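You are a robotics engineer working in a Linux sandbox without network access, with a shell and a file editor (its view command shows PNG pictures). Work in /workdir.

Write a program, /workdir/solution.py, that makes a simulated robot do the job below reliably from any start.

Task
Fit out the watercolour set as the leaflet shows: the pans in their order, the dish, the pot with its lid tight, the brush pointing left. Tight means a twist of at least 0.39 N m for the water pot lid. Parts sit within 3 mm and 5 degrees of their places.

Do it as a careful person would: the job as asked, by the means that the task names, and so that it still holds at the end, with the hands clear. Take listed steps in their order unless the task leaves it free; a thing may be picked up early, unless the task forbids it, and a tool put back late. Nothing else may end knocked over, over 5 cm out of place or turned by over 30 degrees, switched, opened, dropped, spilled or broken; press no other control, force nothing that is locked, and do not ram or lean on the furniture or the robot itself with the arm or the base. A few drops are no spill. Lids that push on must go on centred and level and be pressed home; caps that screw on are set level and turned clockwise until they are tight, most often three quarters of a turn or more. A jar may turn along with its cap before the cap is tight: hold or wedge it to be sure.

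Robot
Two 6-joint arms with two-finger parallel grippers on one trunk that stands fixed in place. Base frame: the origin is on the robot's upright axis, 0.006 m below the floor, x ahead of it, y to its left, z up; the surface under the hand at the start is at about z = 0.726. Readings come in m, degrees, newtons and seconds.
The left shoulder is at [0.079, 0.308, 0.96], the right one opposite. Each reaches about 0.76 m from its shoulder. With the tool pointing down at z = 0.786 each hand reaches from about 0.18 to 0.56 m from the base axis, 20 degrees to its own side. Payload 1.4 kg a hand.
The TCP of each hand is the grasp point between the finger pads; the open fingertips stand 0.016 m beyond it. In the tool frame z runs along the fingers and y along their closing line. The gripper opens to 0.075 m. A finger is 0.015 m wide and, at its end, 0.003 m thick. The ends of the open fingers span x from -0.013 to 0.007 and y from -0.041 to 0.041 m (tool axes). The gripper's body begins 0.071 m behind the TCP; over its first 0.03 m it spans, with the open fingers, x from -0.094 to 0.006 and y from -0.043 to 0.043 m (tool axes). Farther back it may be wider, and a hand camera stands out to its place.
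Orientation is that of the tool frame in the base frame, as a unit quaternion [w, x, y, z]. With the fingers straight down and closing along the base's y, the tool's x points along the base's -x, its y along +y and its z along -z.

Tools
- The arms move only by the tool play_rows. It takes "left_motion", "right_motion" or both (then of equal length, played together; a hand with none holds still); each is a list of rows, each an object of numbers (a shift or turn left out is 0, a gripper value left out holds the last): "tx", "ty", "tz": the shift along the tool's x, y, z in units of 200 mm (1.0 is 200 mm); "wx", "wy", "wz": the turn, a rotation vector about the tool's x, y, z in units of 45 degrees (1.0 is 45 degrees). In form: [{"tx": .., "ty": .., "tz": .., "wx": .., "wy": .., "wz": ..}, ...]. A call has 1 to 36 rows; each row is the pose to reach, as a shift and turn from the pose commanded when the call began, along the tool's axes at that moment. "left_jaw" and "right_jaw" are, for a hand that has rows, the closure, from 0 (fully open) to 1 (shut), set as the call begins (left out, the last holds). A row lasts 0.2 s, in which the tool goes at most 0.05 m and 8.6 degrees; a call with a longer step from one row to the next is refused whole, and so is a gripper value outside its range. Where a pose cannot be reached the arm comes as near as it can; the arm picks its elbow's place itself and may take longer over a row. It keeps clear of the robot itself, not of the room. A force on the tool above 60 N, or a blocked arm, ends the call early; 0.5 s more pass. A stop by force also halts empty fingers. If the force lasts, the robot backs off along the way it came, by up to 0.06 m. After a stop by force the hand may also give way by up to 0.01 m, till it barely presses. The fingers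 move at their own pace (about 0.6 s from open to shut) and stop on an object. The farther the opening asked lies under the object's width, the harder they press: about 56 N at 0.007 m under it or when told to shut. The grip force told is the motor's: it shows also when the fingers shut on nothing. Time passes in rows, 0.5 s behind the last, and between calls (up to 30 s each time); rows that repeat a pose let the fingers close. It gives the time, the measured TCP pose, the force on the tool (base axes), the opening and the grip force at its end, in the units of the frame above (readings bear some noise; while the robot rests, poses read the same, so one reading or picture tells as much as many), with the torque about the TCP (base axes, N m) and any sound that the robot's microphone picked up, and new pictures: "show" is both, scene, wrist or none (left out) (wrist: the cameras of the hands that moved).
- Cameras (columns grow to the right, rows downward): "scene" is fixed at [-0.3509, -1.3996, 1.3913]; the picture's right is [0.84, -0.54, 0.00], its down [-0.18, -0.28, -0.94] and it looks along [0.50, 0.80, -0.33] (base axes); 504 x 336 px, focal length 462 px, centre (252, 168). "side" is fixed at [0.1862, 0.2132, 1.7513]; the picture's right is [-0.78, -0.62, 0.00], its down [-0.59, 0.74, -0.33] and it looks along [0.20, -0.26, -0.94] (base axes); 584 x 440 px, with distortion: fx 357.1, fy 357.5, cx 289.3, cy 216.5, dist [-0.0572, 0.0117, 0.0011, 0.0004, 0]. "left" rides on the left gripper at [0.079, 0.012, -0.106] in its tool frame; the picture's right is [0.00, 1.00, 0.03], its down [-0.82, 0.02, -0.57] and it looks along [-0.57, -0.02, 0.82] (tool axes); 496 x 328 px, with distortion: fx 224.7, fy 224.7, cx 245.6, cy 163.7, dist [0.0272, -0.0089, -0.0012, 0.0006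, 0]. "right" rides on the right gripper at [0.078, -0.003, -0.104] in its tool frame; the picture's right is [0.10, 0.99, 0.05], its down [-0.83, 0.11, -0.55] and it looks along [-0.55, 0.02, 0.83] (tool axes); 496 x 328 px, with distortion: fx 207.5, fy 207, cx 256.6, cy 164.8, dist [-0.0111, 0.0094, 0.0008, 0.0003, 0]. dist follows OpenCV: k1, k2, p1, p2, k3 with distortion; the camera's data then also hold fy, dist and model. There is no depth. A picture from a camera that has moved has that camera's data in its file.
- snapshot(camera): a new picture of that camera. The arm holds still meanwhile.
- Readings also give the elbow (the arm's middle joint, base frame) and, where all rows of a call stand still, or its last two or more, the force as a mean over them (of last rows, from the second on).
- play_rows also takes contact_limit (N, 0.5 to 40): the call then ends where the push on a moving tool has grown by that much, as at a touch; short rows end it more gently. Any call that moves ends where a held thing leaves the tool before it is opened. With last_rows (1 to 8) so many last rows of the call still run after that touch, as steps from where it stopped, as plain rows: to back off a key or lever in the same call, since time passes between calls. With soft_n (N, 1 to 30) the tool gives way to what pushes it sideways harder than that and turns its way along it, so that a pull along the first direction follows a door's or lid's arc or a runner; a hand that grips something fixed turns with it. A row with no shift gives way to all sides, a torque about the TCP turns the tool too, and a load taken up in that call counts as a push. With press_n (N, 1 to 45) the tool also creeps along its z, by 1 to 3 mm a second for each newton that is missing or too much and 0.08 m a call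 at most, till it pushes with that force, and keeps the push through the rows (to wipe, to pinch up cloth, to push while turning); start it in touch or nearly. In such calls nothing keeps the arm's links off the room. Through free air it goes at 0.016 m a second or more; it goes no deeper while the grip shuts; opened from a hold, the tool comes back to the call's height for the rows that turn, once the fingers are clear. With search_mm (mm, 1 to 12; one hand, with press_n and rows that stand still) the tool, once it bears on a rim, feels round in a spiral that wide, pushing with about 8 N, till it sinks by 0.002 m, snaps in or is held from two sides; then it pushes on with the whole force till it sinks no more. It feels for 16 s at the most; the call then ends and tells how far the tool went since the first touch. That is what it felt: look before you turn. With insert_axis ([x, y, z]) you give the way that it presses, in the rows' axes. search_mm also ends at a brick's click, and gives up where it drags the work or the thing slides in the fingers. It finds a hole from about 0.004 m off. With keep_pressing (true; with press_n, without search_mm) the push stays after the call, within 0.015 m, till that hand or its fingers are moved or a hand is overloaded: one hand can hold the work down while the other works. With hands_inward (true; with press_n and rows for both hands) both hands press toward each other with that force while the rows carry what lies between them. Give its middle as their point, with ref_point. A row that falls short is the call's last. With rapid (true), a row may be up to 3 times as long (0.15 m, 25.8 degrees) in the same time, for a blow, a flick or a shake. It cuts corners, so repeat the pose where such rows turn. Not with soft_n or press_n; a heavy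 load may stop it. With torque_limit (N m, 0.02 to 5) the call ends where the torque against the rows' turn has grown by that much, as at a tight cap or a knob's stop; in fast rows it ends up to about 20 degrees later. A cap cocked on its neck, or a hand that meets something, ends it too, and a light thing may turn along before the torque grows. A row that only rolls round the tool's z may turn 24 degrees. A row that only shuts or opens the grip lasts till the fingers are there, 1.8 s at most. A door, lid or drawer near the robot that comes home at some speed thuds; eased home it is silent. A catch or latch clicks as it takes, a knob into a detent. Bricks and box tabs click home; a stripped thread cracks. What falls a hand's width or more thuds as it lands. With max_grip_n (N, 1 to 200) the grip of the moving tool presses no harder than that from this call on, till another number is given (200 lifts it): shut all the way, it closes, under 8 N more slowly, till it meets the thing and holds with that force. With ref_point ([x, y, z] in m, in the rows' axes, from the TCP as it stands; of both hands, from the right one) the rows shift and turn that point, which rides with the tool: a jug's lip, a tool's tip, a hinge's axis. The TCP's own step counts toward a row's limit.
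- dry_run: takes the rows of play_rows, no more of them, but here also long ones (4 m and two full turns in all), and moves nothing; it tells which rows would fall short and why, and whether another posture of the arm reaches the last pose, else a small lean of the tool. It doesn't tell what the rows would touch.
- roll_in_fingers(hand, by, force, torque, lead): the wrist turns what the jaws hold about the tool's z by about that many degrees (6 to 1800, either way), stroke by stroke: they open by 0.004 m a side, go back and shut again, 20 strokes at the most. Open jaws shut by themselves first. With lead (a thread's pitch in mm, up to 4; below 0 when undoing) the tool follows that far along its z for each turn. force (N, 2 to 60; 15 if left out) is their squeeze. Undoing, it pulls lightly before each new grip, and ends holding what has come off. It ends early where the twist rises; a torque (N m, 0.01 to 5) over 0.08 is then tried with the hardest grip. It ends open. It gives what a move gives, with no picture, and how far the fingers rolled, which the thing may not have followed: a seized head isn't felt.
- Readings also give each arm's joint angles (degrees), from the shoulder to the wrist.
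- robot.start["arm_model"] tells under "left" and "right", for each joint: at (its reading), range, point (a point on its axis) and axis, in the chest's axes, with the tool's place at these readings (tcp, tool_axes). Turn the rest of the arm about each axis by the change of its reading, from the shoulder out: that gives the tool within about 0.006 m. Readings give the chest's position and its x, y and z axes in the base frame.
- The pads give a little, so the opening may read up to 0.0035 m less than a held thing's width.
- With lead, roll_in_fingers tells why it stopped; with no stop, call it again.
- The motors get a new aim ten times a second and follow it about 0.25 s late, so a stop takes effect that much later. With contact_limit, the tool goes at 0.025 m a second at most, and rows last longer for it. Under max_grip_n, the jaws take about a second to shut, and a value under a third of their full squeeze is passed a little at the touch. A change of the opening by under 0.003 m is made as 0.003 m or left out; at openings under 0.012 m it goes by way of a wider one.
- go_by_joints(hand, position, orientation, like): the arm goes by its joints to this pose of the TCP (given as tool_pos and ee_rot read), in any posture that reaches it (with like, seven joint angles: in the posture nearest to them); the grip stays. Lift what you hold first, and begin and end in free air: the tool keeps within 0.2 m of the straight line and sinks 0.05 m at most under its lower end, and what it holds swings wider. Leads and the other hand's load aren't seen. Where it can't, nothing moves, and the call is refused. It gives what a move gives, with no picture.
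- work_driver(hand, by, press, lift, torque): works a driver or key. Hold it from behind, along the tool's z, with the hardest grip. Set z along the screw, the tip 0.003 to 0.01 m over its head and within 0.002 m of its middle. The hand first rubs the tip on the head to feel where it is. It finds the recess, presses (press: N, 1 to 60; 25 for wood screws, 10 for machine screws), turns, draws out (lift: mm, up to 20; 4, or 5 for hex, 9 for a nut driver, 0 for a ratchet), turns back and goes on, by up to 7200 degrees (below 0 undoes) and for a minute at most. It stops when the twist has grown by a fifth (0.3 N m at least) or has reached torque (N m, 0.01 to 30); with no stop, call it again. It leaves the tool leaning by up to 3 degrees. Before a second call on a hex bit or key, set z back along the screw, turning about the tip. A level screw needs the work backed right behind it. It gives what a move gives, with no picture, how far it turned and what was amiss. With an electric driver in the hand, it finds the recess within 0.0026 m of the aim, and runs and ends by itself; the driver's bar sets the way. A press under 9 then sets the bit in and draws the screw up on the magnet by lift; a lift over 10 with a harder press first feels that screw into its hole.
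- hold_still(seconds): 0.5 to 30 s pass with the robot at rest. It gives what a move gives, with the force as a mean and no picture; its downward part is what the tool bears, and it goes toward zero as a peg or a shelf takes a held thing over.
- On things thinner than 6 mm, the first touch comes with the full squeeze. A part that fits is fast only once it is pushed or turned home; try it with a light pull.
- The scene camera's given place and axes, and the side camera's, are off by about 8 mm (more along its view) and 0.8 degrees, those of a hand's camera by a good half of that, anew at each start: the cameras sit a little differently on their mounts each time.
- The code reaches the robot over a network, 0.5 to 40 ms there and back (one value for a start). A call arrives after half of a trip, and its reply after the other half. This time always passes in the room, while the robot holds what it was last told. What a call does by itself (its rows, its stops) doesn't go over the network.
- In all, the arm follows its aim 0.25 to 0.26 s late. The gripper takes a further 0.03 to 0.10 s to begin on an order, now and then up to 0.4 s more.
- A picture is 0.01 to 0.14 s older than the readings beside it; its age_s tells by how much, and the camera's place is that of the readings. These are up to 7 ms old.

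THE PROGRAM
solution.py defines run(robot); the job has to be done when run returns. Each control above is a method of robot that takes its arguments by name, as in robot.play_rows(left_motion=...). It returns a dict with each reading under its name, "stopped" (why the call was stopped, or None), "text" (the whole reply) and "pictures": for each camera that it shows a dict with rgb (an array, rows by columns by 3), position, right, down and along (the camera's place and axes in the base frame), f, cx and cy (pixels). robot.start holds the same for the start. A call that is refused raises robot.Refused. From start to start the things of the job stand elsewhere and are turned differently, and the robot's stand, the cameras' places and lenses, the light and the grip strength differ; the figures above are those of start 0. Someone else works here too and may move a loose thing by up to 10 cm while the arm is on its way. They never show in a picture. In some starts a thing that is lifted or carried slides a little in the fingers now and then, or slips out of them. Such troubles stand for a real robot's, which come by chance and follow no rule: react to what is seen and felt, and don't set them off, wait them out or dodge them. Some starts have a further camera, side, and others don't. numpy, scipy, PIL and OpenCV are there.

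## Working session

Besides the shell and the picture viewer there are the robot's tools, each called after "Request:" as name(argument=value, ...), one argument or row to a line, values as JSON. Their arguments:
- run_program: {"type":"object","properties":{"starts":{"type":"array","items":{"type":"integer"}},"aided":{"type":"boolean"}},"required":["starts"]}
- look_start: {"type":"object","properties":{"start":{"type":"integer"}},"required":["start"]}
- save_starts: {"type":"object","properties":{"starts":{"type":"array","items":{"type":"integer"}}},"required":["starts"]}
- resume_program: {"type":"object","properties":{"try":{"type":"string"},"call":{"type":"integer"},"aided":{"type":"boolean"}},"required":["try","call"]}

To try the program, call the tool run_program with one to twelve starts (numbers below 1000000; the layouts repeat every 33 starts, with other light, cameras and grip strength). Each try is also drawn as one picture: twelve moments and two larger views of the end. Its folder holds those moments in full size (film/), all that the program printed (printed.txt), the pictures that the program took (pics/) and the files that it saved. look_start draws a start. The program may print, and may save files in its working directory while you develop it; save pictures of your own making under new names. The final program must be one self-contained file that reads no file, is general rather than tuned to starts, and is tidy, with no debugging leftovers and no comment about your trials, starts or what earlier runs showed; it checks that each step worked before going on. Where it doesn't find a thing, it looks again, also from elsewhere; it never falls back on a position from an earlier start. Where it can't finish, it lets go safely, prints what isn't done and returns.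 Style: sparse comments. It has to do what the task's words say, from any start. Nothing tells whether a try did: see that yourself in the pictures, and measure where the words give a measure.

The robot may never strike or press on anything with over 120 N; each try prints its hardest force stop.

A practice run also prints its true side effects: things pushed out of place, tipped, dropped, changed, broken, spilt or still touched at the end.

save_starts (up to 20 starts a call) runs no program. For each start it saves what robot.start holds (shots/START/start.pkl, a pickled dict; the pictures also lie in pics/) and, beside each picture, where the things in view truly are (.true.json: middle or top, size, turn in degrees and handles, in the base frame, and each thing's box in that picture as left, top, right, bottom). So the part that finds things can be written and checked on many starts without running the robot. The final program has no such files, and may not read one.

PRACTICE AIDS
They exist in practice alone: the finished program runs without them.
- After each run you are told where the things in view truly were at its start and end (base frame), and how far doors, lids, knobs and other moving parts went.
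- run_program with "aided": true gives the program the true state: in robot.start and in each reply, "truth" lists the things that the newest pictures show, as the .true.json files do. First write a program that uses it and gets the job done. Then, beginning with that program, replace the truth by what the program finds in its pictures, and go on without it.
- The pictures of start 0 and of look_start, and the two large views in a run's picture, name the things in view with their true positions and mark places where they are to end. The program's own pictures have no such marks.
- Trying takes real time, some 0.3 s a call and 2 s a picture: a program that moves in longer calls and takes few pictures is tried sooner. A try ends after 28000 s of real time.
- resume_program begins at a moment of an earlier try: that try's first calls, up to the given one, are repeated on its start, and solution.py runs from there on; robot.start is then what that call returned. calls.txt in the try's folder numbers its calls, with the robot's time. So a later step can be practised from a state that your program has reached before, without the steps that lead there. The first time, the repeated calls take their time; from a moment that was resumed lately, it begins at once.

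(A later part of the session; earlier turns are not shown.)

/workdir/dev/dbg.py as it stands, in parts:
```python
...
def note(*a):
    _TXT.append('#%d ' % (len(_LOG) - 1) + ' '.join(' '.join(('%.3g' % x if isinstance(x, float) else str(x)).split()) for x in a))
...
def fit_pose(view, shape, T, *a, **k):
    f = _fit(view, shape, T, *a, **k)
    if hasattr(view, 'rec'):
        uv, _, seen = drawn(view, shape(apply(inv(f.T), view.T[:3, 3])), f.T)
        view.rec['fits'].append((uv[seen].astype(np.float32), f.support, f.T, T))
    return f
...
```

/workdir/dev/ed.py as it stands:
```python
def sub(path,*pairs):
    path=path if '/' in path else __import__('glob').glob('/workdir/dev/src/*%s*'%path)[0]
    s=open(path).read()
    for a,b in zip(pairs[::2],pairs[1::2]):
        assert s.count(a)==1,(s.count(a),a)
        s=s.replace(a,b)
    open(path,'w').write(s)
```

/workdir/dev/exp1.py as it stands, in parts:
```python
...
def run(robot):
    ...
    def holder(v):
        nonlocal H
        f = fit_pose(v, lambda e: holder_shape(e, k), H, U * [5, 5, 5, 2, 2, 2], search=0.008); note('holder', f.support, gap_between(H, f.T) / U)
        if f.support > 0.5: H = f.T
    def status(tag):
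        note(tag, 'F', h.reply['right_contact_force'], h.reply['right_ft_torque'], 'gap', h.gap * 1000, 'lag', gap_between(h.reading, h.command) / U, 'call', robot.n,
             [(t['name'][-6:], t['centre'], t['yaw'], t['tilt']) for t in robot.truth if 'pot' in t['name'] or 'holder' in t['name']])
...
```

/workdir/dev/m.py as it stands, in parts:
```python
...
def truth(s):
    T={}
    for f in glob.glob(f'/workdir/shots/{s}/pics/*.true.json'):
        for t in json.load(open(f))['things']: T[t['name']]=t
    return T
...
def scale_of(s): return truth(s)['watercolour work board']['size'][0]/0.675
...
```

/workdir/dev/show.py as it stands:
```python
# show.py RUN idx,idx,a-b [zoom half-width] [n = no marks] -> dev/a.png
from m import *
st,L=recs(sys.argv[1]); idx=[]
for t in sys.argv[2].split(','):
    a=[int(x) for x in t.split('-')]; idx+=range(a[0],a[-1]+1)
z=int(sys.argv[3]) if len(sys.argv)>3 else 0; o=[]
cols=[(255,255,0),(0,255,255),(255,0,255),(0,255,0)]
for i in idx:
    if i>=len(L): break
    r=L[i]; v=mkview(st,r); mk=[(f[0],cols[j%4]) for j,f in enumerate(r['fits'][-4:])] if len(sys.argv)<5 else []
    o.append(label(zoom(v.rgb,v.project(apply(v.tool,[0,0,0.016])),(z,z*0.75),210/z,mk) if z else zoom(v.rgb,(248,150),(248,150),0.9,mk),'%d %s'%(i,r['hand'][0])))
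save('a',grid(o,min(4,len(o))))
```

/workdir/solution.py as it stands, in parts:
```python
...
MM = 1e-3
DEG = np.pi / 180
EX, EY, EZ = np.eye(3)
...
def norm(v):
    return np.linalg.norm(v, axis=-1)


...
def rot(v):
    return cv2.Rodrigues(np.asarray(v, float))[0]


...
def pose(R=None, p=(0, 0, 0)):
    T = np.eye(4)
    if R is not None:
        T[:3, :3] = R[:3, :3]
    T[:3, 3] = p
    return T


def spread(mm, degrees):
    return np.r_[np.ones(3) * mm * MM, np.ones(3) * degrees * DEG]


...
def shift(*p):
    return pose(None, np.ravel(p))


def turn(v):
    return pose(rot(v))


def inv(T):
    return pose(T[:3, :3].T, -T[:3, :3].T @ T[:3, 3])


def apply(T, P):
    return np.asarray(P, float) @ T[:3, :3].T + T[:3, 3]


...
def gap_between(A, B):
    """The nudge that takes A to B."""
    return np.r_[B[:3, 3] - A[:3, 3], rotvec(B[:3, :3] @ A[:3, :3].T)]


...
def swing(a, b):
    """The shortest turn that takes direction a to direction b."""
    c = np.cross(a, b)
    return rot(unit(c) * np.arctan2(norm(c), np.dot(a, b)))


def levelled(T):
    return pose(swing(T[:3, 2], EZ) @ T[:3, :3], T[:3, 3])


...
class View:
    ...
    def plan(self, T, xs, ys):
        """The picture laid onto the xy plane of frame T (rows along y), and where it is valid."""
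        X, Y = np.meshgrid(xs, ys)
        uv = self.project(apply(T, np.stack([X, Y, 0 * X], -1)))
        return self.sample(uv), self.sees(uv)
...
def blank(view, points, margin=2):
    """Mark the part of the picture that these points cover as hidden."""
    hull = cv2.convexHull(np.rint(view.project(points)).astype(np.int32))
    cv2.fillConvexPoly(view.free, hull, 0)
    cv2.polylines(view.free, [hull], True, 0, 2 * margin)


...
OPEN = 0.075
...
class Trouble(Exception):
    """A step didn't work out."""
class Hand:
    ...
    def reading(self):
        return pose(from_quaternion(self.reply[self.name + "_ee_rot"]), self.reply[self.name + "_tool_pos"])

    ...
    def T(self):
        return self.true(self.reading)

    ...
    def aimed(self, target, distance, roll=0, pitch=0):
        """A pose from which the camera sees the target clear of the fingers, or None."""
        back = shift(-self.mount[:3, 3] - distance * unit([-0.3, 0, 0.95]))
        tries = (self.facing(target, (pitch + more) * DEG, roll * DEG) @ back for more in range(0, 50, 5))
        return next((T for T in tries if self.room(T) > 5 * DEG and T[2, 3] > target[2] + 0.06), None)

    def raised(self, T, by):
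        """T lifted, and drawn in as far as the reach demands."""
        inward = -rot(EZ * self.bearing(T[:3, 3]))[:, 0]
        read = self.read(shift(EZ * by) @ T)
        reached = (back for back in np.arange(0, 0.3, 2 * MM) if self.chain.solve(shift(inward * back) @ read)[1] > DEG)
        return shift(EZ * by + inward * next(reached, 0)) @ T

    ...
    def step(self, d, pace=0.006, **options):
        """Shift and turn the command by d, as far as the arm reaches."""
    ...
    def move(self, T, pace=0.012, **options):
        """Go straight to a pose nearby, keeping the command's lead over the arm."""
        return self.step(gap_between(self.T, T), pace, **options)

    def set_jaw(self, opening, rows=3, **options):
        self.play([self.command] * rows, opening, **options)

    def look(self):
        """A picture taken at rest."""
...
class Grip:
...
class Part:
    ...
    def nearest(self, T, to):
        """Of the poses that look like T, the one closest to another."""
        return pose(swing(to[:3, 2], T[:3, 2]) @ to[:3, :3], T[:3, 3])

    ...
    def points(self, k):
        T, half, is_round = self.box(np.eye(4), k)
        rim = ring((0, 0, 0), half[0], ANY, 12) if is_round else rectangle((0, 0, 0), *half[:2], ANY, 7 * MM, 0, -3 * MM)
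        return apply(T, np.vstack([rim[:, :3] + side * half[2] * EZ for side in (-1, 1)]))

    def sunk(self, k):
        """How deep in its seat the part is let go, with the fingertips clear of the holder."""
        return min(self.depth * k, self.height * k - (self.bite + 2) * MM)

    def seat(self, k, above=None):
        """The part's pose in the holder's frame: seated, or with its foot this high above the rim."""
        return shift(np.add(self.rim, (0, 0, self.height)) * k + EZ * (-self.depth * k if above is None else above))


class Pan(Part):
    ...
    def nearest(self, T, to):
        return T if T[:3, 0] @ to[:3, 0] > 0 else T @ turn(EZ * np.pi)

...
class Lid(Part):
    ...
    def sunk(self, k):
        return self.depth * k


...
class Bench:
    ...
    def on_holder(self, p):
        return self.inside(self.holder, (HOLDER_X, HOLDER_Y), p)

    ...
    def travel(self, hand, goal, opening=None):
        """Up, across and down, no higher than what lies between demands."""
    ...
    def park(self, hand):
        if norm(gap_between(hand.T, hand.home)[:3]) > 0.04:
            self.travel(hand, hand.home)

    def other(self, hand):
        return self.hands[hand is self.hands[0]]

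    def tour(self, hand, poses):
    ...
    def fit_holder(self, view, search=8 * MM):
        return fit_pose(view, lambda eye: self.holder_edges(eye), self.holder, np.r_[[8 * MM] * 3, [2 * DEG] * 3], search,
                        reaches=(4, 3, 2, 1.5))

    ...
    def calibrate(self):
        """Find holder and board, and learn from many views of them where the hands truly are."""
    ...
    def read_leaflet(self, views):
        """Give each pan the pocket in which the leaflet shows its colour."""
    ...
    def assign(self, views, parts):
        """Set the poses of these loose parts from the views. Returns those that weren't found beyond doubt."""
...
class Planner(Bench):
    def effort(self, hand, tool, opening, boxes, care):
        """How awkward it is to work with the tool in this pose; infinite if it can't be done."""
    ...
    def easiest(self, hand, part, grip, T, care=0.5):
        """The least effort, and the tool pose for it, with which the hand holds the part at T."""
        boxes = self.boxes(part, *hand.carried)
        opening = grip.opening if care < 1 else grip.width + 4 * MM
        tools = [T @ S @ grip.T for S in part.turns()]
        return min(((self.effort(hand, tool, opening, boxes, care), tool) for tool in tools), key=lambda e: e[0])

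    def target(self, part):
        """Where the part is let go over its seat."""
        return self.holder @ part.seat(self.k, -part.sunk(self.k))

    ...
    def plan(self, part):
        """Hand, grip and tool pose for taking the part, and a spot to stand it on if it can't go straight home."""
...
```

```bash
cd /workdir/dev && cat > src/85_handle.py <<'EOF'
# ---------------------------------------------------------------- taking and putting

GENTLE = 1.0 * MM  # a row's length where a touch is to be expected


def within(d, across, height, degrees):
    return norm(d[:2]) < across * MM and abs(d[2]) < height * MM and norm(d[3:]) < degrees * DEG


class Handler(Planner):
    def follow_holder(self, view, search=8 * MM):
        free = view.free.copy()
        for part in self.parts:
            if part.T is not None and (part in view.hand.carried or self.on_holder(part.T[:3, 3]) > 0):
                blank(view, apply(part.T, part.points(self.k)))
        fit = self.fit_holder(view, search)
        view.free = free
        note('holder', fit.support, fit.count, gap_between(self.holder, fit.T) / U)
        if fit.support < 0.6 or fit.count < 30:
            raise Trouble("the holder isn't where it was")
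        self.holder = fit.T
        for part in self.parts:
            if part.home is not None:
                part.T = self.holder @ part.home

    def follow(self, view, part, search=4 * MM):
        """Bring the part's pose up to date. It keeps its tilt unless the picture plainly shows another."""
        over_holder = self.on_holder(part.T[:3, 3]) > 0
        shape = lambda eye: (part.shape if over_holder else part.outline)(eye, self.k)
        turns = np.array([0, -6, 6]) * DEG if part.period and search > 5 * MM else (0,)
        fit = fit_pose(view, shape, part.T, spread([8, 8, 3], [0.03, 0.03, 8]), search, turns)
        loose = fit_pose(view, shape, fit.T, spread(6, 12), reaches=(5, 4, 3, 2, 1.5))
        tilt = norm(gap_between(fit.T, loose.T)[3:5])
        note(part.name, fit.support, fit.count, gap_between(part.T, fit.T) / U, 'loose', loose.support, gap_between(fit.T, loose.T) / U)
        if tilt > 5 * DEG and loose.support >= fit.support:
            fit = loose
        if fit.support < 0.55 or fit.count < 20:
            raise Trouble("the %s isn't where it was" % part.name)
        part.T = fit.T

    def watch(self, hand, part, search=4 * MM):
        view = hand.look()
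        if part in hand.carried:
            part.T = view.tool @ hand.carried[part]
        self.follow(view, part, search)
        if part in hand.carried:
            hand.carried[part] = inv(view.tool) @ part.T
        return view

    def take(self, part):
        """Pick the part up. Returns the hand, and the spot to stand the part on if it can't go straight home."""
        for _ in range(3):
            hand, grip, tool, spot = self.plan(part)
            planned, hold = part.T, inv(part.T) @ tool
            self.park(self.other(hand))
            self.travel(hand, hand.raised(tool, 0.05 + part.bite * MM), OPEN)
            self.watch(hand, part, 16 * MM)
            if within(gap_between(planned, part.T), 8, 8, 5):
                break
        self.close_on(hand, part, hold, grip)
        hand.move(hand.raised(hand.T, 0.03), 4 * MM)
        self.watch(hand, part, 8 * MM)
        return hand, spot

    def close_on(self, hand, part, hold, grip):
        for above, across, height, pace in ((part.bite + 10, 1.5, 4, 12 * MM), (0, 2, 1, 3 * MM)):
            for _ in range(5):
                d = gap_between(hand.T, hand.raised(part.T @ hold, above * MM))
                note('reach', above, d / U)
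                if within(d, across, height, 2):
                    break
                hand.step(d, pace, opening=grip.opening)
                self.watch(hand, part)
        hand.set_jaw(0, 5, max_grip_n=30)
        note('gap', hand.gap * 1000, grip.width * 1000)
        if abs(hand.gap - grip.width + 1.5 * MM) > 3.5 * MM:
            raise Trouble("the fingers missed the %s" % part.name)
        hand.carried[part], part.home = part.clamped(inv(hand.T) @ part.T), None

    def let_go(self, hand, part):
        hand.set_jaw(hand.gap + 5.5 * MM, 4)
        part.T = hand.T @ hand.carried[part]
        hand.carried.clear()
        hand.step(EZ * (part.bite + 5) * MM, 4 * MM)
        hand.move(hand.raised(hand.T, 0.025), opening=OPEN)

    def turn_for(self, hand, part, T, care):
        """The part's turn in which the hand, holding it as it does, brings it to T most easily."""
        hold = hand.carried[part]
        cost, tool = self.easiest(hand, part, Grip(inv(hold), hand.gap, 0, 3 * MM), T, care)
        if cost == np.inf:
            raise Trouble("the %s can't be put down as it is held" % part.name)
        return inv(T) @ tool @ hold

    def stand(self, hand, part, spot):
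        spot = spot @ self.turn_for(hand, part, spot, 0.5)
        tool = spot @ inv(hand.carried[part])
        self.travel(hand, hand.raised(tool, 0.012))
        self.watch(hand, part, 8 * MM)
        hand.move(spot @ inv(hand.carried[part]), GENTLE)
        self.let_go(hand, part)
        part.T = levelled(part.T)
        self.watch(hand, part, 8 * MM)

    def put(self, hand, part):
        k = self.k
        S = self.turn_for(hand, part, self.target(part), 1)
        foot = shift(0, 0, -part.height * k)

        def goal(above, aside=0.0, lean=0.0):
            """The part with its foot above the rim, moved aside and tipped toward one corner of its seat."""
            tipped = pose(rot(np.array([-3.2 * corner[1], 5 * corner[0], 0]) * lean * DEG), np.r_[corner, 0] * aside * MM)
            return self.holder @ part.seat(k, above * MM) @ foot @ tipped @ inv(foot) @ S

        def steer(T, pace):
            d = gap_between(hand.T, T @ inv(hand.carried[part]))
            if pace == GENTLE:
                d[2] = max(d[2], -hand.slack - max(height(), 0))
            stopped = hand.step(d, pace)
            self.follow_holder(self.watch(hand, part))
            note('AT', gap_between(part.seat(k, 0) @ foot, inv(self.holder) @ part.T @ inv(S) @ foot) / U, 'slack', hand.slack * 1000, 'F', hand.reply[hand.name + '_contact_force'])

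        def off(T):
            return gap_between(part.T @ inv(S) @ foot, T @ inv(S) @ foot)

        def height():
            return -off(goal(0))[:3] @ self.holder[:3, 2]

        boxes, efforts = self.boxes(*hand.carried), {}
        for corner in itertools.product((-part.lean, part.lean), repeat=2):
            efforts[corner] = self.effort(hand, goal(0, 0, 1) @ inv(hand.carried[part]), hand.gap, boxes, 1)
        corner = min(efforts, key=efforts.get)
        note('corner', efforts)
        self.travel(hand, hand.raised(goal(0, -1.3, 1) @ inv(hand.carried[part]), 0.028))
        self.follow_holder(self.watch(hand, part, 8 * MM), 14 * MM)
        for _ in range(6):
            steer(goal(5, -1.3, 1), 4 * MM)
            if within(off(goal(5, -1.3, 1)), 1, 2, 1.2):
                break
        steer(goal(-1, -1.3, 1), GENTLE)
        for i in range(8):
            if height() < -2 * MM:
                break
            steer(goal(-3.5, 0.5 + 0.15 * i, 1), GENTLE)
        else:
            raise Trouble("the %s doesn't go in" % part.name)
        for _ in range(8):
            steer(goal(-part.sunk(k) / MM), GENTLE)
            if within(off(goal(-part.sunk(k) / MM)), 2, 1.5, 2):
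                break
        self.let_go(hand, part)
        part.T = self.holder @ part.seat(k) @ S
        self.follow_holder(self.watch(hand, part, 8 * MM))
        part.home = inv(self.holder) @ part.T
        note('HOME', part.name, gap_between(part.seat(k), part.home @ inv(S)) / U)
EOF
python3 - <<'EOF'
from ed import sub
sub('hand','''    def error_basis(''','''    @property
    def slack(self):
        """How much farther the command may sink before the hand presses more than lightly on what is under it."""
        return 0.0105 * norm(self.reading[:2, 3] - self.chain.base[:2]) + self.command[2, 3] - self.reading[2, 3]

    def error_basis(''')
sub('parts','''    def nearest(self, T, to):
        """Of the poses that look like T, the one closest to another."""
        return pose(swing(to[:3, 2], T[:3, 2]) @ to[:3, :3], T[:3, 3])
''','''    def clamped(self, T):
        """Its pose in the tool's frame, once the jaws have centred and squared it."""
        return pose(swing(T[:3, 2], T[:3, 2] * [1, 0, 1]) @ T[:3, :3], T[:3, 3] * [1, 0, 1])
''','''    def nearest(self, T, to):
        return T if T[:3, 0] @ to[:3, 0] > 0 else T @ turn(EZ * np.pi)
''','''    def clamped(self, T):
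        across = T[:3, np.abs(T[1, :2]).argmax()]
        return pose(swing(across, across * EY) @ T[:3, :3], T[:3, 3] * [1, 0, 1])
''','''    def nearest(self, T, to):
        return pose(swing(to[:3, 0], T[:3, 0]) @ to[:3, :3], T[:3, 3])
''','''    def clamped(self, T):
        return pose(swing(T[:3, 0], T[:3, 0] * [1, 0, 1]) @ T[:3, :3], T[:3, 3] * [1, 0, 1])
''')
EOF
cat > exp4.py <<'EOF'
def run(robot):
    b = Handler(robot)
    views = b.calibrate(); b.read_leaflet(views); note('missing', [p.name for p in b.assign(views, b.parts)], 'k', b.k*1e5)
    for part in b.pans[:5] + [b.dish, b.pot, b.brush]:
        if part.T is None: continue
        note('PART', part.name, 'call', robot.n)
        try:
            for _ in range(3):
                hand, spot = b.take(part)
                if spot is None: b.put(hand, part); break
                b.stand(hand, part, spot)
        except Trouble as t:
            note('TROUBLE', t)
            for h in b.hands:
                if h.T[2,3] < 0.9:
                    h.set_jaw(h.gap + 0.006); h.carried.clear(); h.step(EZ*0.04); h.look()
    for h in b.hands:
        for v in b.tour(h, [h.aimed(b.holder[:3,3], *a) for a in ((0.2,0,0),(0.2,-60,0),(0.2,60,0),(0.18,0,25))]): b.follow_holder(v); v.rec['final'] = b.holder, b.k
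        b.park(h)
EOF
cat src/*.py exp4.py dbg.py > ../solution.py
```

```text
(no output)
```

Request:
run_program(
  starts=[0,1,3,6],
  aided=true,
)

```text
start 0: the program ran to its end; ended at 642 s after 630 calls; force stops 0; side effects: none; picture: runs/015_start0/film.png
truly, at the start (base frame, m): walnut paint holder middle [0.452, -0.096, 0.752], turned -30.0 degrees; yellow paint pan middle [0.483, 0.063, 0.742], turned -14.0 degrees; orange paint pan middle [0.331, 0.147, 0.733], turned -95.0 degrees; red paint pan middle [0.659, 0.109, 0.742], turned 133.0 degrees; purple paint pan middle [0.641, 0.049, 0.742], turned 85.0 degrees; blue paint pan middle [0.552, 0.119, 0.742], turned 126.0 degrees; green paint pan middle [0.567, 0.055, 0.742], turned 85.0 degrees; brown paint pan middle [0.344, 0.085, 0.733], turned 156.0 degrees; black paint pan middle [0.559, 0.182, 0.742], turned 38.0 degrees; mixing dish middle [0.415, -0.289, 0.741], turned -68.0 degrees; water pot middle [0.386, -0.424, 0.75], turned -176.0 degrees; red paint brush middle [0.638, -0.337, 0.749], turned 85.0 degrees; water pot lid middle [0.546, -0.369, 0.741], turned 166.0 degrees; watercolour work board middle [0.561, -0.112, 0.738], turned -95.0 degrees; small blue t-shirt middle [0.596, -0.587, 0.761], its own corners (two of the hem, then the upper outer ends) [[0.528, -0.58, 0.728], [0.584, -0.584, 0.728], [0.617, -0.682, 0.728], [0.545, -0.5, 0.732]], the middle of its top edge [0.687, -0.599, 0.728], 21% lying open
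truly, at the end (base frame, m): walnut paint holder middle [0.452, -0.097, 0.752], turned -29.0 degrees; yellow paint pan middle [0.382, -0.004, 0.756], turned -29.0 degrees; orange paint pan middle [0.409, -0.018, 0.756], turned -29.0 degrees; red paint pan middle [0.379, 0.174, 0.733], turned -173.0 degrees; purple paint pan middle [0.643, 0.052, 0.742], turned 82.0 degrees; blue paint pan middle [0.486, -0.071, 0.762], turned 151.0 degrees; green paint pan middle [0.568, 0.055, 0.742], turned 85.0 degrees; brown paint pan middle [0.344, 0.085, 0.733], turned 156.0 degrees; black paint pan middle [0.559, 0.182, 0.742], turned 38.0 degrees; mixing dish middle [0.398, -0.088, 0.761], turned -91.0 degrees; water pot middle [0.489, -0.136, 0.765], turned 179.0 degrees; red paint brush middle [0.673, -0.34, 0.732], turned 84.0 degrees; water pot lid middle [0.547, -0.369, 0.741], turned 166.0 degrees; small blue t-shirt middle [0.596, -0.587, 0.761], its own corners (two of the hem, then the upper outer ends) [[0.528, -0.58, 0.728], [0.584, -0.584, 0.728], [0.617, -0.682, 0.728], [0.545, -0.5, 0.732]], the middle of its top edge [0.687, -0.599, 0.728], 21% lying open; small packing board middle [0.429, -0.537, 0.574], turned -95.0 degrees

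start 1: the program ran to its end; ended at 753 s after 793 calls; force stops 0; side effects: none; picture: runs/015_start1/film.png
truly, at the start (base frame, m): walnut paint holder middle [0.335, -0.125, 0.745], turned -88.0 degrees; yellow paint pan middle [0.56, 0.079, 0.737], turned -107.0 degrees; orange paint pan middle [0.41, 0.249, 0.729], turned -175.0 degrees; red paint pan middle [0.494, 0.005, 0.737], turned 90.0 degrees; purple paint pan middle [0.307, 0.07, 0.729], turned 17.0 degrees; blue paint pan middle [0.57, 0.009, 0.737], turned -125.0 degrees; green paint pan middle [0.478, 0.18, 0.737], turned -145.0 degrees; brown paint pan middle [0.399, 0.147, 0.734], turned -59.0 degrees; black paint pan middle [0.497, 0.086, 0.737], turned -50.0 degrees; mixing dish middle [0.362, -0.333, 0.739], turned -116.0 degrees; water pot middle [0.295, -0.422, 0.745], turned 32.0 degrees; red paint brush middle [0.547, -0.384, 0.745], turned -100.0 degrees; water pot lid middle [0.45, -0.408, 0.736], turned 64.0 degrees; watercolour work board middle [0.487, -0.149, 0.733], turned -100.0 degrees; watercolour leaflet middle [0.716, -0.267, 0.844], turned -97.0 degrees
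truly, at the end (base frame, m): walnut paint holder middle [0.288, -0.12, 0.744], turned -87.0 degrees; yellow paint pan middle [0.33, -0.009, 0.75], turned -87.0 degrees; orange paint pan middle [0.321, -0.037, 0.755], turned 91.0 degrees; red paint pan middle [0.339, -0.07, 0.754], turned 93.0 degrees; purple paint pan middle [0.335, -0.102, 0.751], turned -87.0 degrees; blue paint pan middle [0.337, -0.134, 0.751], turned -87.0 degrees; green paint pan middle [0.478, 0.179, 0.737], turned -145.0 degrees; brown paint pan middle [0.398, 0.148, 0.734], turned -59.0 degrees; black paint pan middle [0.497, 0.086, 0.737], turned -50.0 degrees; mixing dish middle [0.267, -0.07, 0.749], turned -158.0 degrees; water pot middle [0.272, -0.173, 0.757], turned -7.0 degrees; red paint brush middle [0.547, -0.384, 0.745], turned -100.0 degrees; water pot lid middle [0.45, -0.408, 0.736], turned 64.0 degrees; small blue t-shirt middle [0.483, -0.626, 0.756], its own corners (two of the hem, then the upper outer ends) [[0.416, -0.613, 0.723], [0.472, -0.622, 0.723], [0.496, -0.723, 0.723], [0.44, -0.535, 0.727]], the middle of its top edge [0.573, -0.646, 0.723], 21% lying open

start 3: the program ran to its end; ended at 750 s after 656 calls; force stops 0; side effects: none; picture: runs/015_start3/film.png
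truly, at the start (base frame, m): walnut paint holder middle [0.447, -0.086, 0.745], turned -180.0 degrees; yellow paint pan middle [0.632, 0.231, 0.735], turned 78.0 degrees; orange paint pan middle [0.502, 0.294, 0.726], turned 90.0 degrees; red paint pan middle [0.716, 0.198, 0.735], turned 64.0 degrees; purple paint pan middle [0.672, 0.065, 0.735], turned -131.0 degrees; blue paint pan middle [0.579, 0.158, 0.735], turned 107.0 degrees; green paint pan middle [0.514, 0.097, 0.735], turned 118.0 degrees; brown paint pan middle [0.508, 0.166, 0.735], turned -122.0 degrees; black paint pan middle [0.589, 0.106, 0.735], turned -137.0 degrees; mixing dish middle [0.404, -0.247, 0.736], turned 113.0 degrees; water pot middle [0.398, -0.365, 0.751], turned -120.0 degrees; red paint brush middle [0.594, -0.312, 0.743], turned -104.0 degrees; water pot lid middle [0.511, -0.32, 0.734], turned 129.0 degrees; watercolour work board middle [0.551, -0.075, 0.731], turned -104.0 degrees; watercolour leaflet middle [0.775, -0.177, 0.851], turned -105.0 degrees; small blue t-shirt middle [0.513, -0.55, 0.754], its own corners (two of the hem, then the upper outer ends) [[0.447, -0.533, 0.721], [0.502, -0.546, 0.721], [0.519, -0.648, 0.721], [0.476, -0.456, 0.725]], the middle of its top edge [0.601, -0.577, 0.721], 21% lying open
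truly, at the end (base frame, m): walnut paint holder middle [0.446, -0.09, 0.745], turned -179.0 degrees; yellow paint pan middle [0.402, 0.091, 0.726], turned 21.0 degrees; orange paint pan middle [0.52, -0.138, 0.753], turned 1.0 degrees; red paint pan middle [0.717, 0.196, 0.735], turned 64.0 degrees; purple paint pan middle [0.462, -0.138, 0.75], turned -179.0 degrees; blue paint pan middle [0.577, 0.156, 0.735], turned 97.0 degrees; green paint pan middle [0.514, 0.097, 0.735], turned 118.0 degrees; brown paint pan middle [0.509, 0.166, 0.735], turned -122.0 degrees; black paint pan middle [0.589, 0.106, 0.735], turned -137.0 degrees; mixing dish middle [0.404, -0.247, 0.736], turned 113.0 degrees; water pot middle [0.394, -0.075, 0.759], turned 179.0 degrees; red paint brush middle [0.415, -0.024, 0.762], turned -179.0 degrees; water pot lid middle [0.511, -0.32, 0.734], turned 129.0 degrees; small blue t-shirt middle [0.513, -0.55, 0.754], its own corners (two of the hem, then the upper outer ends) [[0.447, -0.533, 0.721], [0.502, -0.546, 0.721], [0.519, -0.648, 0.721], [0.476, -0.456, 0.725]], the middle of its top edge [0.601, -0.577, 0.721], 21% lying open

start 6: the program ran to its end; ended at 714 s after 593 calls; force stops 0; side effects: none; picture: runs/015_start6/film.png
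truly, at the start (base frame, m): walnut paint holder middle [0.497, -0.059, 0.756], turned -168.0 degrees; yellow paint pan middle [0.425, 0.139, 0.745], turned 144.0 degrees; orange paint pan middle [0.398, 0.232, 0.745], turned -43.0 degrees; red paint pan middle [0.612, 0.104, 0.745], turned -28.0 degrees; purple paint pan middle [0.519, 0.11, 0.745], turned -90.0 degrees; blue paint pan middle [0.57, 0.159, 0.745], turned -43.0 degrees; green paint pan middle [0.531, 0.253, 0.745], turned -34.0 degrees; brown paint pan middle [0.561, 0.209, 0.745], turned -67.0 degrees; black paint pan middle [0.466, 0.067, 0.745], turned 154.0 degrees; mixing dish middle [0.467, -0.313, 0.744], turned -101.0 degrees; water pot middle [0.567, -0.408, 0.763], turned -12.0 degrees; red paint brush middle [0.714, -0.291, 0.754], turned 101.0 degrees; water pot lid middle [0.649, -0.318, 0.744], turned -94.0 degrees; watercolour work board middle [0.567, -0.081, 0.741], turned -79.0 degrees
truly, at the end (base frame, m): walnut paint holder middle [0.51, -0.053, 0.756], turned -168.0 degrees; yellow paint pan middle [0.342, 0.087, 0.736], turned -178.0 degrees; orange paint pan middle [0.269, 0.014, 0.736], turned -131.0 degrees; red paint pan middle [0.308, -0.197, 0.736], turned -122.0 degrees; purple paint pan middle [0.242, 0.13, 0.736], turned -134.0 degrees; blue paint pan middle [0.42, 0.178, 0.745], turned -42.0 degrees; green paint pan middle [0.531, 0.253, 0.745], turned -34.0 degrees; brown paint pan middle [0.561, 0.209, 0.745], turned -67.0 degrees; black paint pan middle [0.466, 0.067, 0.745], turned 154.0 degrees; mixing dish middle [0.561, -0.024, 0.763], turned 23.0 degrees; water pot middle [0.567, -0.408, 0.763], turned -12.0 degrees; red paint brush middle [0.714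, -0.291, 0.754], turned 101.0 degrees; water pot lid middle [0.649, -0.318, 0.744], turned -94.0 degrees; orange tea towel middle [0.76, 0.255, 0.753], its own corners [[0.763, 0.223, 0.73], [0.742, 0.284, 0.73], [0.733, 0.275, 0.752], [0.787, 0.236, 0.73]], 23% lying open; watercolour work board middle [0.567, -0.081, 0.741], turned -79.0 degrees
```

```bash
cd /workdir/runs; for s in 0 1 3 6; do echo == $s; grep -E "TROUBLE|HOME|CALL|missing|real" 015_start$s/notes.txt | cut -c1-150; done; sed -n '/PART yellow/,/PART orange/p' 015_start0/notes.txt | cut -c1-150
```

```text
== 0
#39 missing [] k 96.3
#60 TROUBLE the yellow pan doesn't go in
#67 TROUBLE the holder isn't where it was
#78 TROUBLE the red pan isn't where it was
#87 TROUBLE the purple pan can't be put down as it is held
#98 TROUBLE the holder isn't where it was
#106 TROUBLE the holder isn't where it was
#136 TROUBLE the pot doesn't go in
#141 TROUBLE the brush isn't where it was
#150 real time 749 cpu 79.4
== 1
#39 missing [] k 97.9
#52 HOME yellow pan [-0.28 -0.35 2.07 -0.1 -0.22 -0.1 ]
#81 HOME orange pan [-2.61 -9.16 4.37 -0.05 0.25 0.01]
#107 HOME red pan [ 0.47 5.48 4.76 10.16 -0.42 -1.02]
#130 HOME purple pan [-0.78 -0.44 2.2 -0.09 0.14 0.04]
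#155 TROUBLE the blue pan isn't where it was
#169 CALL 676 play_rows None right hand out of reach, approached as far as the arm can: row 4 (row 4: the arm would meet the robot's body; short by 0.
#170 CALL 678 play_rows None right hand out of reach, approached as far as the arm can: row 4 (row 4: the arm would meet the robot's body; short by 0.
#171 CALL 680 play_rows None right hand out of reach, approached as far as the arm can: row 4 (row 4: the arm would meet the robot's body; short by 0.
#172 CALL 682 play_rows None right hand out of reach, approached as far as the arm can: row 3 (row 3: the arm would meet the robot's body; short by 0.
#173 CALL 684 play_rows None right hand out of reach, approached as far as the arm can: row 3 (row 3: the arm would meet the robot's body; short by 0.
#174 TROUBLE the dish doesn't go in
#190 TROUBLE the holder isn't where it was
#202 TROUBLE the fingers missed the brush
#211 real time 966 cpu 79.5
== 3
#39 missing [] k 97.7
#56 TROUBLE the yellow pan isn't where it was
#81 HOME orange pan [ 1.99 0.37 3.9 0.15 -15.66 0.13]
#90 TROUBLE the red pan isn't where it was
#113 HOME purple pan [ -1.77 0.45 3.36 -0.33 -11.22 0.16]
#122 TROUBLE the blue pan can't be put down as it is held
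#127 TROUBLE the dish isn't where it was
#140 TROUBLE the pot isn't where it was
#158 HOME brush [ 3.97 -2.43 -3.29 0.09 -0.04 -0.02]
#166 real time 826 cpu 82.5
== 6
#39 missing [] k 103
#53 TROUBLE the yellow pan can't be put down as it is held
#67 TROUBLE the orange pan can't be put down as it is held
#83 TROUBLE the red pan can't be put down as it is held
#91 CALL 352 play_rows None left hand out of reach, approached as far as the arm can: row 15 (row 15: the arm would meet the robot's body; short by 0.
#92 CALL 354 play_rows None left hand out of reach, approached as far as the arm can: row 4 (row 4: the arm would meet the robot's body; short by 0.00
#92 CALL 355 play_rows None left hand out of reach, approached as far as the arm can: row 3 (row 3: the arm would meet the robot's body; short by 0.00
#93 TROUBLE the purple pan isn't where it was
#94 CALL 368 play_rows None left hand out of reach, approached as far as the arm can: row 20 (row 20: the arm can't take that pose from this posture; 
#104 CALL 417 play_rows None left hand out of reach, approached as far as the arm can: row 11 (row 11: the arm can't take that pose from this posture;
#105 CALL 423 play_rows None heard: thud
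#106 TROUBLE the blue pan isn't where it was
#106 CALL 427 play_rows None left hand out of reach, approached as far as the arm can: row 13 (row 13: joint 4 at its end (1 is at the shoulder); shor
#106 CALL 428 play_rows None left hand out of reach, approached as far as the arm can: row 1 (row 1: joint 4 at its end (1 is at the shoulder); short 
#131 HOME dish [-0.65 -0.43 3.11 0.04 -0.36 8.03]
#137 TROUBLE the pot isn't where it was
#139 TROUBLE no way to bring the brush to its place
#140 CALL 563 play_rows None left hand out of reach, approached as far as the arm can: row 3 (row 3: joint 4 at its end (1 is at the shoulder); short 
#142 CALL 574 play_rows None left hand out of reach, approached as far as the arm can: row 8 (row 8: joint 4 at its end (1 is at the shoulder); short 
#144 CALL 583 play_rows None left hand out of reach, approached as far as the arm can: row 5 (row 5: joint 4 at its end (1 is at the shoulder); short 
#148 real time 766 cpu 81.1
#39 PART yellow pan call 157
#39 plan yellow pan 0.0341 0.00222 0.0319 0.0319 left pitch 10 width 40.4 False
#40 yellow pan 1 70 [ 1.79 0.3 -1.62 0. -0. -0.14] loose 1 [ 0.55 -0.25 -0.86 0.17 -0.66 0.49]
#40 reach 17 [ 1.91 0.17 -43.81 0.58 0.28 0.12]
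#41 yellow pan 1 70 [ 0.44 -0.2 0.73 -0. -0. 0.43] loose 1 [ 0.33 -0.15 -0.46 -0.18 -1.19 0.21]
#41 reach 17 [ 1.08 -0.43 -1.32 -0.08 -0.41 0.49]
#41 reach 0 [ 1.08 -0.43 -18.32 -0.08 -0.41 0.49]
#42 yellow pan 1 70 [-0.7 -0.87 0.53 -0. -0. -0.03] loose 1 [ 0.28 -0.12 -0.31 -0.21 -0.72 -0.13]
#42 reach 0 [-0.58 0.02 1.56 -0.12 -0.17 -0.01]
#43 yellow pan 1 70 [ 0.05 0. 0.44 -0. -0. 0.29] loose 1 [ 0.35 -0.13 -0.39 -0.43 -0.7 -0.27]
#43 reach 0 [-0.74 0.12 1.59 -0.13 -0.28 0.28]
#44 yellow pan 1 70 [ 0.34 -0.93 0.72 -0. -0. -0.53] loose 1 [ 0.27 -0.11 -0.28 -0.09 -0.72 0.16]
#44 reach 0 [ 1.19 -0.99 3.52 -0.11 -0.06 -0.25]
#45 yellow pan 1 70 [ 0.18 -0.4 0.98 -0. -0. 0.26] loose 1 [ 0.51 -0.22 -0.51 -0.34 -1.19 -0.01]
#45 reach 0 [-0.28 -0.53 2.54 -0.06 0.27 -0.11]
#46 yellow pan 1 70 [-0.17 0.67 -0.77 -0. -0. -0.3 ] loose 1 [ 0.48 -0.19 -0.48 -0.06 -1.34 0.35]
#46 gap 40 40.4
#47 yellow pan 0.981 51 [-3.11 -0.01 1.95 -0. -0. 0.17] loose 1 [ 0.14 0.18 -0.09 -2.11 0.31 -1.88]
#47 corner {(-1.0, -1.0): 0.0, (-1.0, 1.0): 0.0, (1.0, -1.0): 0.0, (1.0, 1.0): 0.0}
#48 yellow pan 1 78 [ 2.9 -0.6 -2.35 -0. -0. 0.08] loose 1 [ 1.77 -0.79 -2.02 -2.37 -1.87 -1.31]
#48 holder 0.861 242 [ 0.88 -0.93 1.01 0.03 -0.13 -0.11]
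#49 yellow pan 1 78 [ 0.28 -0.07 -0.18 -0. -0. 0.19] loose 1 [ 1.51 -0.82 -1.77 -2.33 -1.94 -1.33]
#49 holder 0.835 233 [-0.32 0.11 -1.45 0.1 0.03 -0.04]
#49 AT [ 2.92 2.1 9.93 2.74 -5.63 0.36] slack 2.5 F [0.1, -0.1, 2.1]
#50 yellow pan 1 79 [ 0.14 -0.39 -0.34 -0. -0. -0.22] loose 1 [ 1.54 -0.63 -1.72 -1.34 -2.37 -0.15]
#50 holder 0.873 248 [-1.03 -1.42 0.07 0.11 0. -0.12]
#50 AT [ 3.66 2.03 3.84 3.29 -5.32 -0.02] slack 3.13 F [-4.9, 4.5, 1.6]
#51 yellow pan 1 79 [-0.01 0.06 0.05 -0. -0. -0.09] loose 1 [ 1.49 -0.67 -1.71 -1.32 -2.41 -0.02]
#51 holder 0.856 243 [ 0.19 0.26 0.75 -0.14 0.06 -0.02]
#51 AT [ 1.76 1.73 3.01 3.39 -5.09 -0.2 ] slack 4.62 F [0.8, -0.4, -0.6]
#52 yellow pan 0.987 78 [ 0.14 -0.09 -0.14 -0. -0. 0.11] loose 1 [ 1.49 -0.6 -1.71 -1.54 -2.36 -0.32]
#52 holder 0.859 238 [-0.2 0.15 -0.64 0.02 -0.05 0.03]
#52 AT [-0.23 1.35 1.55 3.42 -4.82 -0.23] slack 2.53 F [0.4, 0.1, 1.5]
#53 yellow pan 1 78 [ 0.03 -0.01 -0.01 -0. -0. 0. ] loose 1 [ 1.42 -0.61 -1.68 -1.75 -2.31 -0.51]
#53 holder 0.873 234 [-0.81 -0.57 0.23 -0.21 -1.57 -0.08]
#53 AT [-1.05 1.59 -0.18 2.91 -3.1 -0.28] slack 2.18 F [-0.1, 0.6, 2.3]
#54 yellow pan 0.987 78 [ 0.02 -0.02 -0.03 -0. -0. -0.04] loose 1 [ 1.49 -0.56 -1.62 -1.82 -2.19 -0.69]
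#54 holder 0.922 235 [-0.45 0.05 0.47 -0.2 -1.8 0.12]
#54 AT [-1.04 1.07 -0.27 2.91 -2.84 -0.63] slack 2.34 F [3.4, -2.1, 6.8]
#55 yellow pan 1 79 [ 0.01 -0. -0.01 -0. -0. 0.04] loose 1 [ 1.56 -0.53 -1.51 -1.8 -2.03 -0.8 ]
#55 holder 0.914 245 [-0.92 0.56 2.02 -1.49 -1.02 -0.16]
#55 AT [-1.01 0.75 0.16 4.19 -3.7 -0.08] slack 1.58 F [2.4, -1.7, 8.2]
#56 yellow pan 1 79 [ 0.05 -0.03 -0.05 -0. -0. -0.09] loose 1 [ 1.56 -0.57 -1.45 -1.6 -2.05 -0.56]
#56 holder 0.918 246 [-0.34 0.26 1.85 -1.17 -0.65 -0. ]
#56 AT [-0.95 0.57 0.24 4.53 -3.6 -0.13] slack 0.761 F [2.4, -1.8, 9.6]
#57 yellow pan 1 79 [ 0.02 -0.01 -0.02 -0. -0. 0.1 ] loose 1 [ 1.5 -0.56 -1.33 -1.57 -1.8 -0.73]
#57 holder 0.916 251 [-0.02 0.02 -0.57 -0.12 0.15 -0.01]
#57 AT [-0.85 0.28 0.33 3.72 -4.96 0.21] slack 0.496 F [1.1, -0.4, 12.5]
#58 yellow pan 1 79 [-0.01 -0.02 -0.01 -0. -0. 0.03] loose 1 [ 1.48 -0.53 -1.29 -1.57 -1.7 -0.77]
#58 holder 0.912 250 [-0.46 -0.47 -0.08 0.09 -0.03 -0.07]
#58 AT [-0.67 0.16 0.17 3.53 -5. 0.21] slack -0.254 F [-2.7, 3.2, 11.0]
#59 yellow pan 1 79 [ 0.04 -0.01 -0.03 -0. -0. -0.03] loose 1 [ 1.47 -0.51 -1.27 -1.59 -1.62 -0.84]
#59 holder 0.893 243 [ 0.03 -0.09 -0.14 0.1 0.05 0.07]
#59 AT [-0.46 -0.16 0.01 3.1 -5.07 0.22] slack -0.167 F [-0.8, 3.0, 10.9]
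#60 yellow pan 1 79 [ 0.01 -0. -0. -0. -0. 0.06] loose 1 [ 1.37 -0.62 -1.23 -1.45 -1.6 -0.71]
#60 holder 0.901 245 [-0.61 -0.66 0.4 -0.17 -0.13 -0.15]
#60 AT [-0.15 -0.84 0.02 3.17 -5.12 0.16] slack -0.0371 F [2.5, 2.0, 12.2]
#60 TROUBLE the yellow pan doesn't go in
#61 PART orange pan call 256
```

```bash
cd /workdir/dev; python3 show.py 015_start0 46,47,48,51,53,56,60,61 70
```

```text
(no output)
```

View /workdir/dev/a.png

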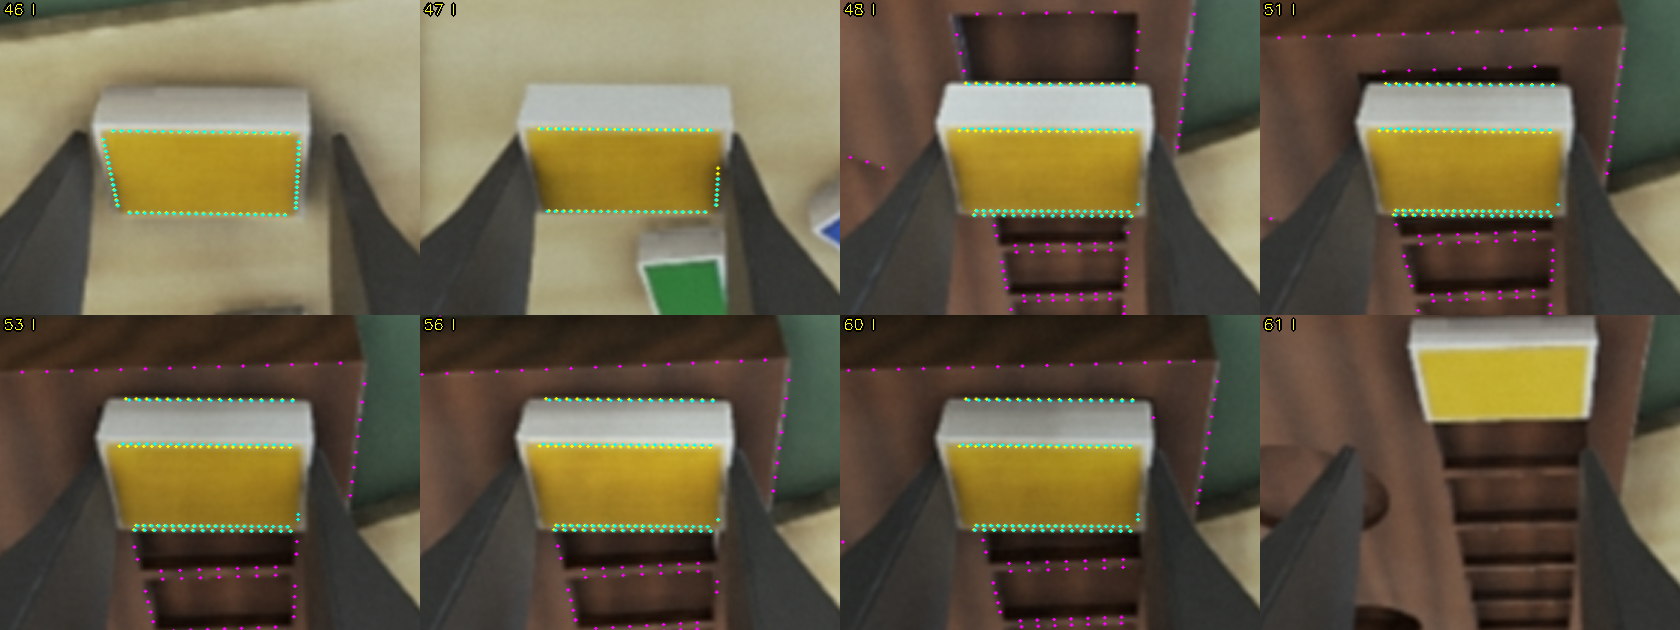

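```bash
cd /workdir/dev; cat > t.py <<'EOF'
from m import *
D={}
for s in range(20):
    k=scale_of(s)
    for n,t in truth(s).items():
        if 'size' in t: D.setdefault('pan' if 'pan' in n else n,[]).append(((np.array(t['size'])*1000-0.5)/k,(np.array(t['size'])*1000+0.5)/k))
for n,a in D.items(): a=np.array(a); print(n,a[:,0].max(0).round(2),a[:,1].min(0).round(2))
EOF
python3 t.py; grep -h " gap " ../runs/015_start*/notes.txt | tr '\n' ';'; python3 show.py 015_start1 207-210 0 n; cp a.png b.png;  python3 show.py 015_start0 66,67,78,105,106,120,136,141 90
```

```text
walnut paint holder [269.9  169.53  34.65] [269.9  169.72  34.74]
pan [26.98 42.44 13.91] [27.1  42.43 13.98]
mixing dish [52.04 52.04 17.19] [52.11 52.11 17.45]
water pot [42.44 42.44 48.21] [42.43 42.43 48.21]
red paint brush [192.93  11.14  11.14] [192.79  11.2   11.2 ]
water pot lid [43.37 43.37 12.52] [43.41 43.41 12.54]
watercolour work board [674.52 250.67  23.06] [675.48 250.76  23.19]
watercolour leaflet [429.22 196.32 271.55] [388.12 177.97 244.77]
#46 gap 40 40.4;#65 gap 40 40.4;#75 gap 40 40.4;#86 gap 25.2 25.5;#96 gap 40 40.4;#104 gap 48.8 50.1;#119 gap 39.6 40.7;#43 gap 25.5 26;#62 gap 40.5 41.1;#89 gap 40.5 41.1;#112 gap 40.5 41.1;#137 gap 25.5 26;#160 gap 49.6 50.9;#183 gap 40.5 41.4;#202 gap 0 10.9;#46 gap 25.4 25.9;#55 gap 40.3 41;#61 gap 40.6 41;#69 gap 40.3 41;#89 gap 25.4 25.9;#97 gap 25.4 25.9;#105 gap 40.3 41;#121 gap 40.3 41;#126 gap 49.6 50.8;#137 gap 40 41.3;#148 gap 10.2 10.8;#43 gap 43 43.4;#52 gap 43 43.4;#57 gap 43 43.4;#66 gap 43.1 43.4;#75 gap 42.8 43.4;#82 gap 43.1 43.4;#90 gap 43.1 43.4;#103 gap 43.1 43.4;#112 gap 52.2 53.7;
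```

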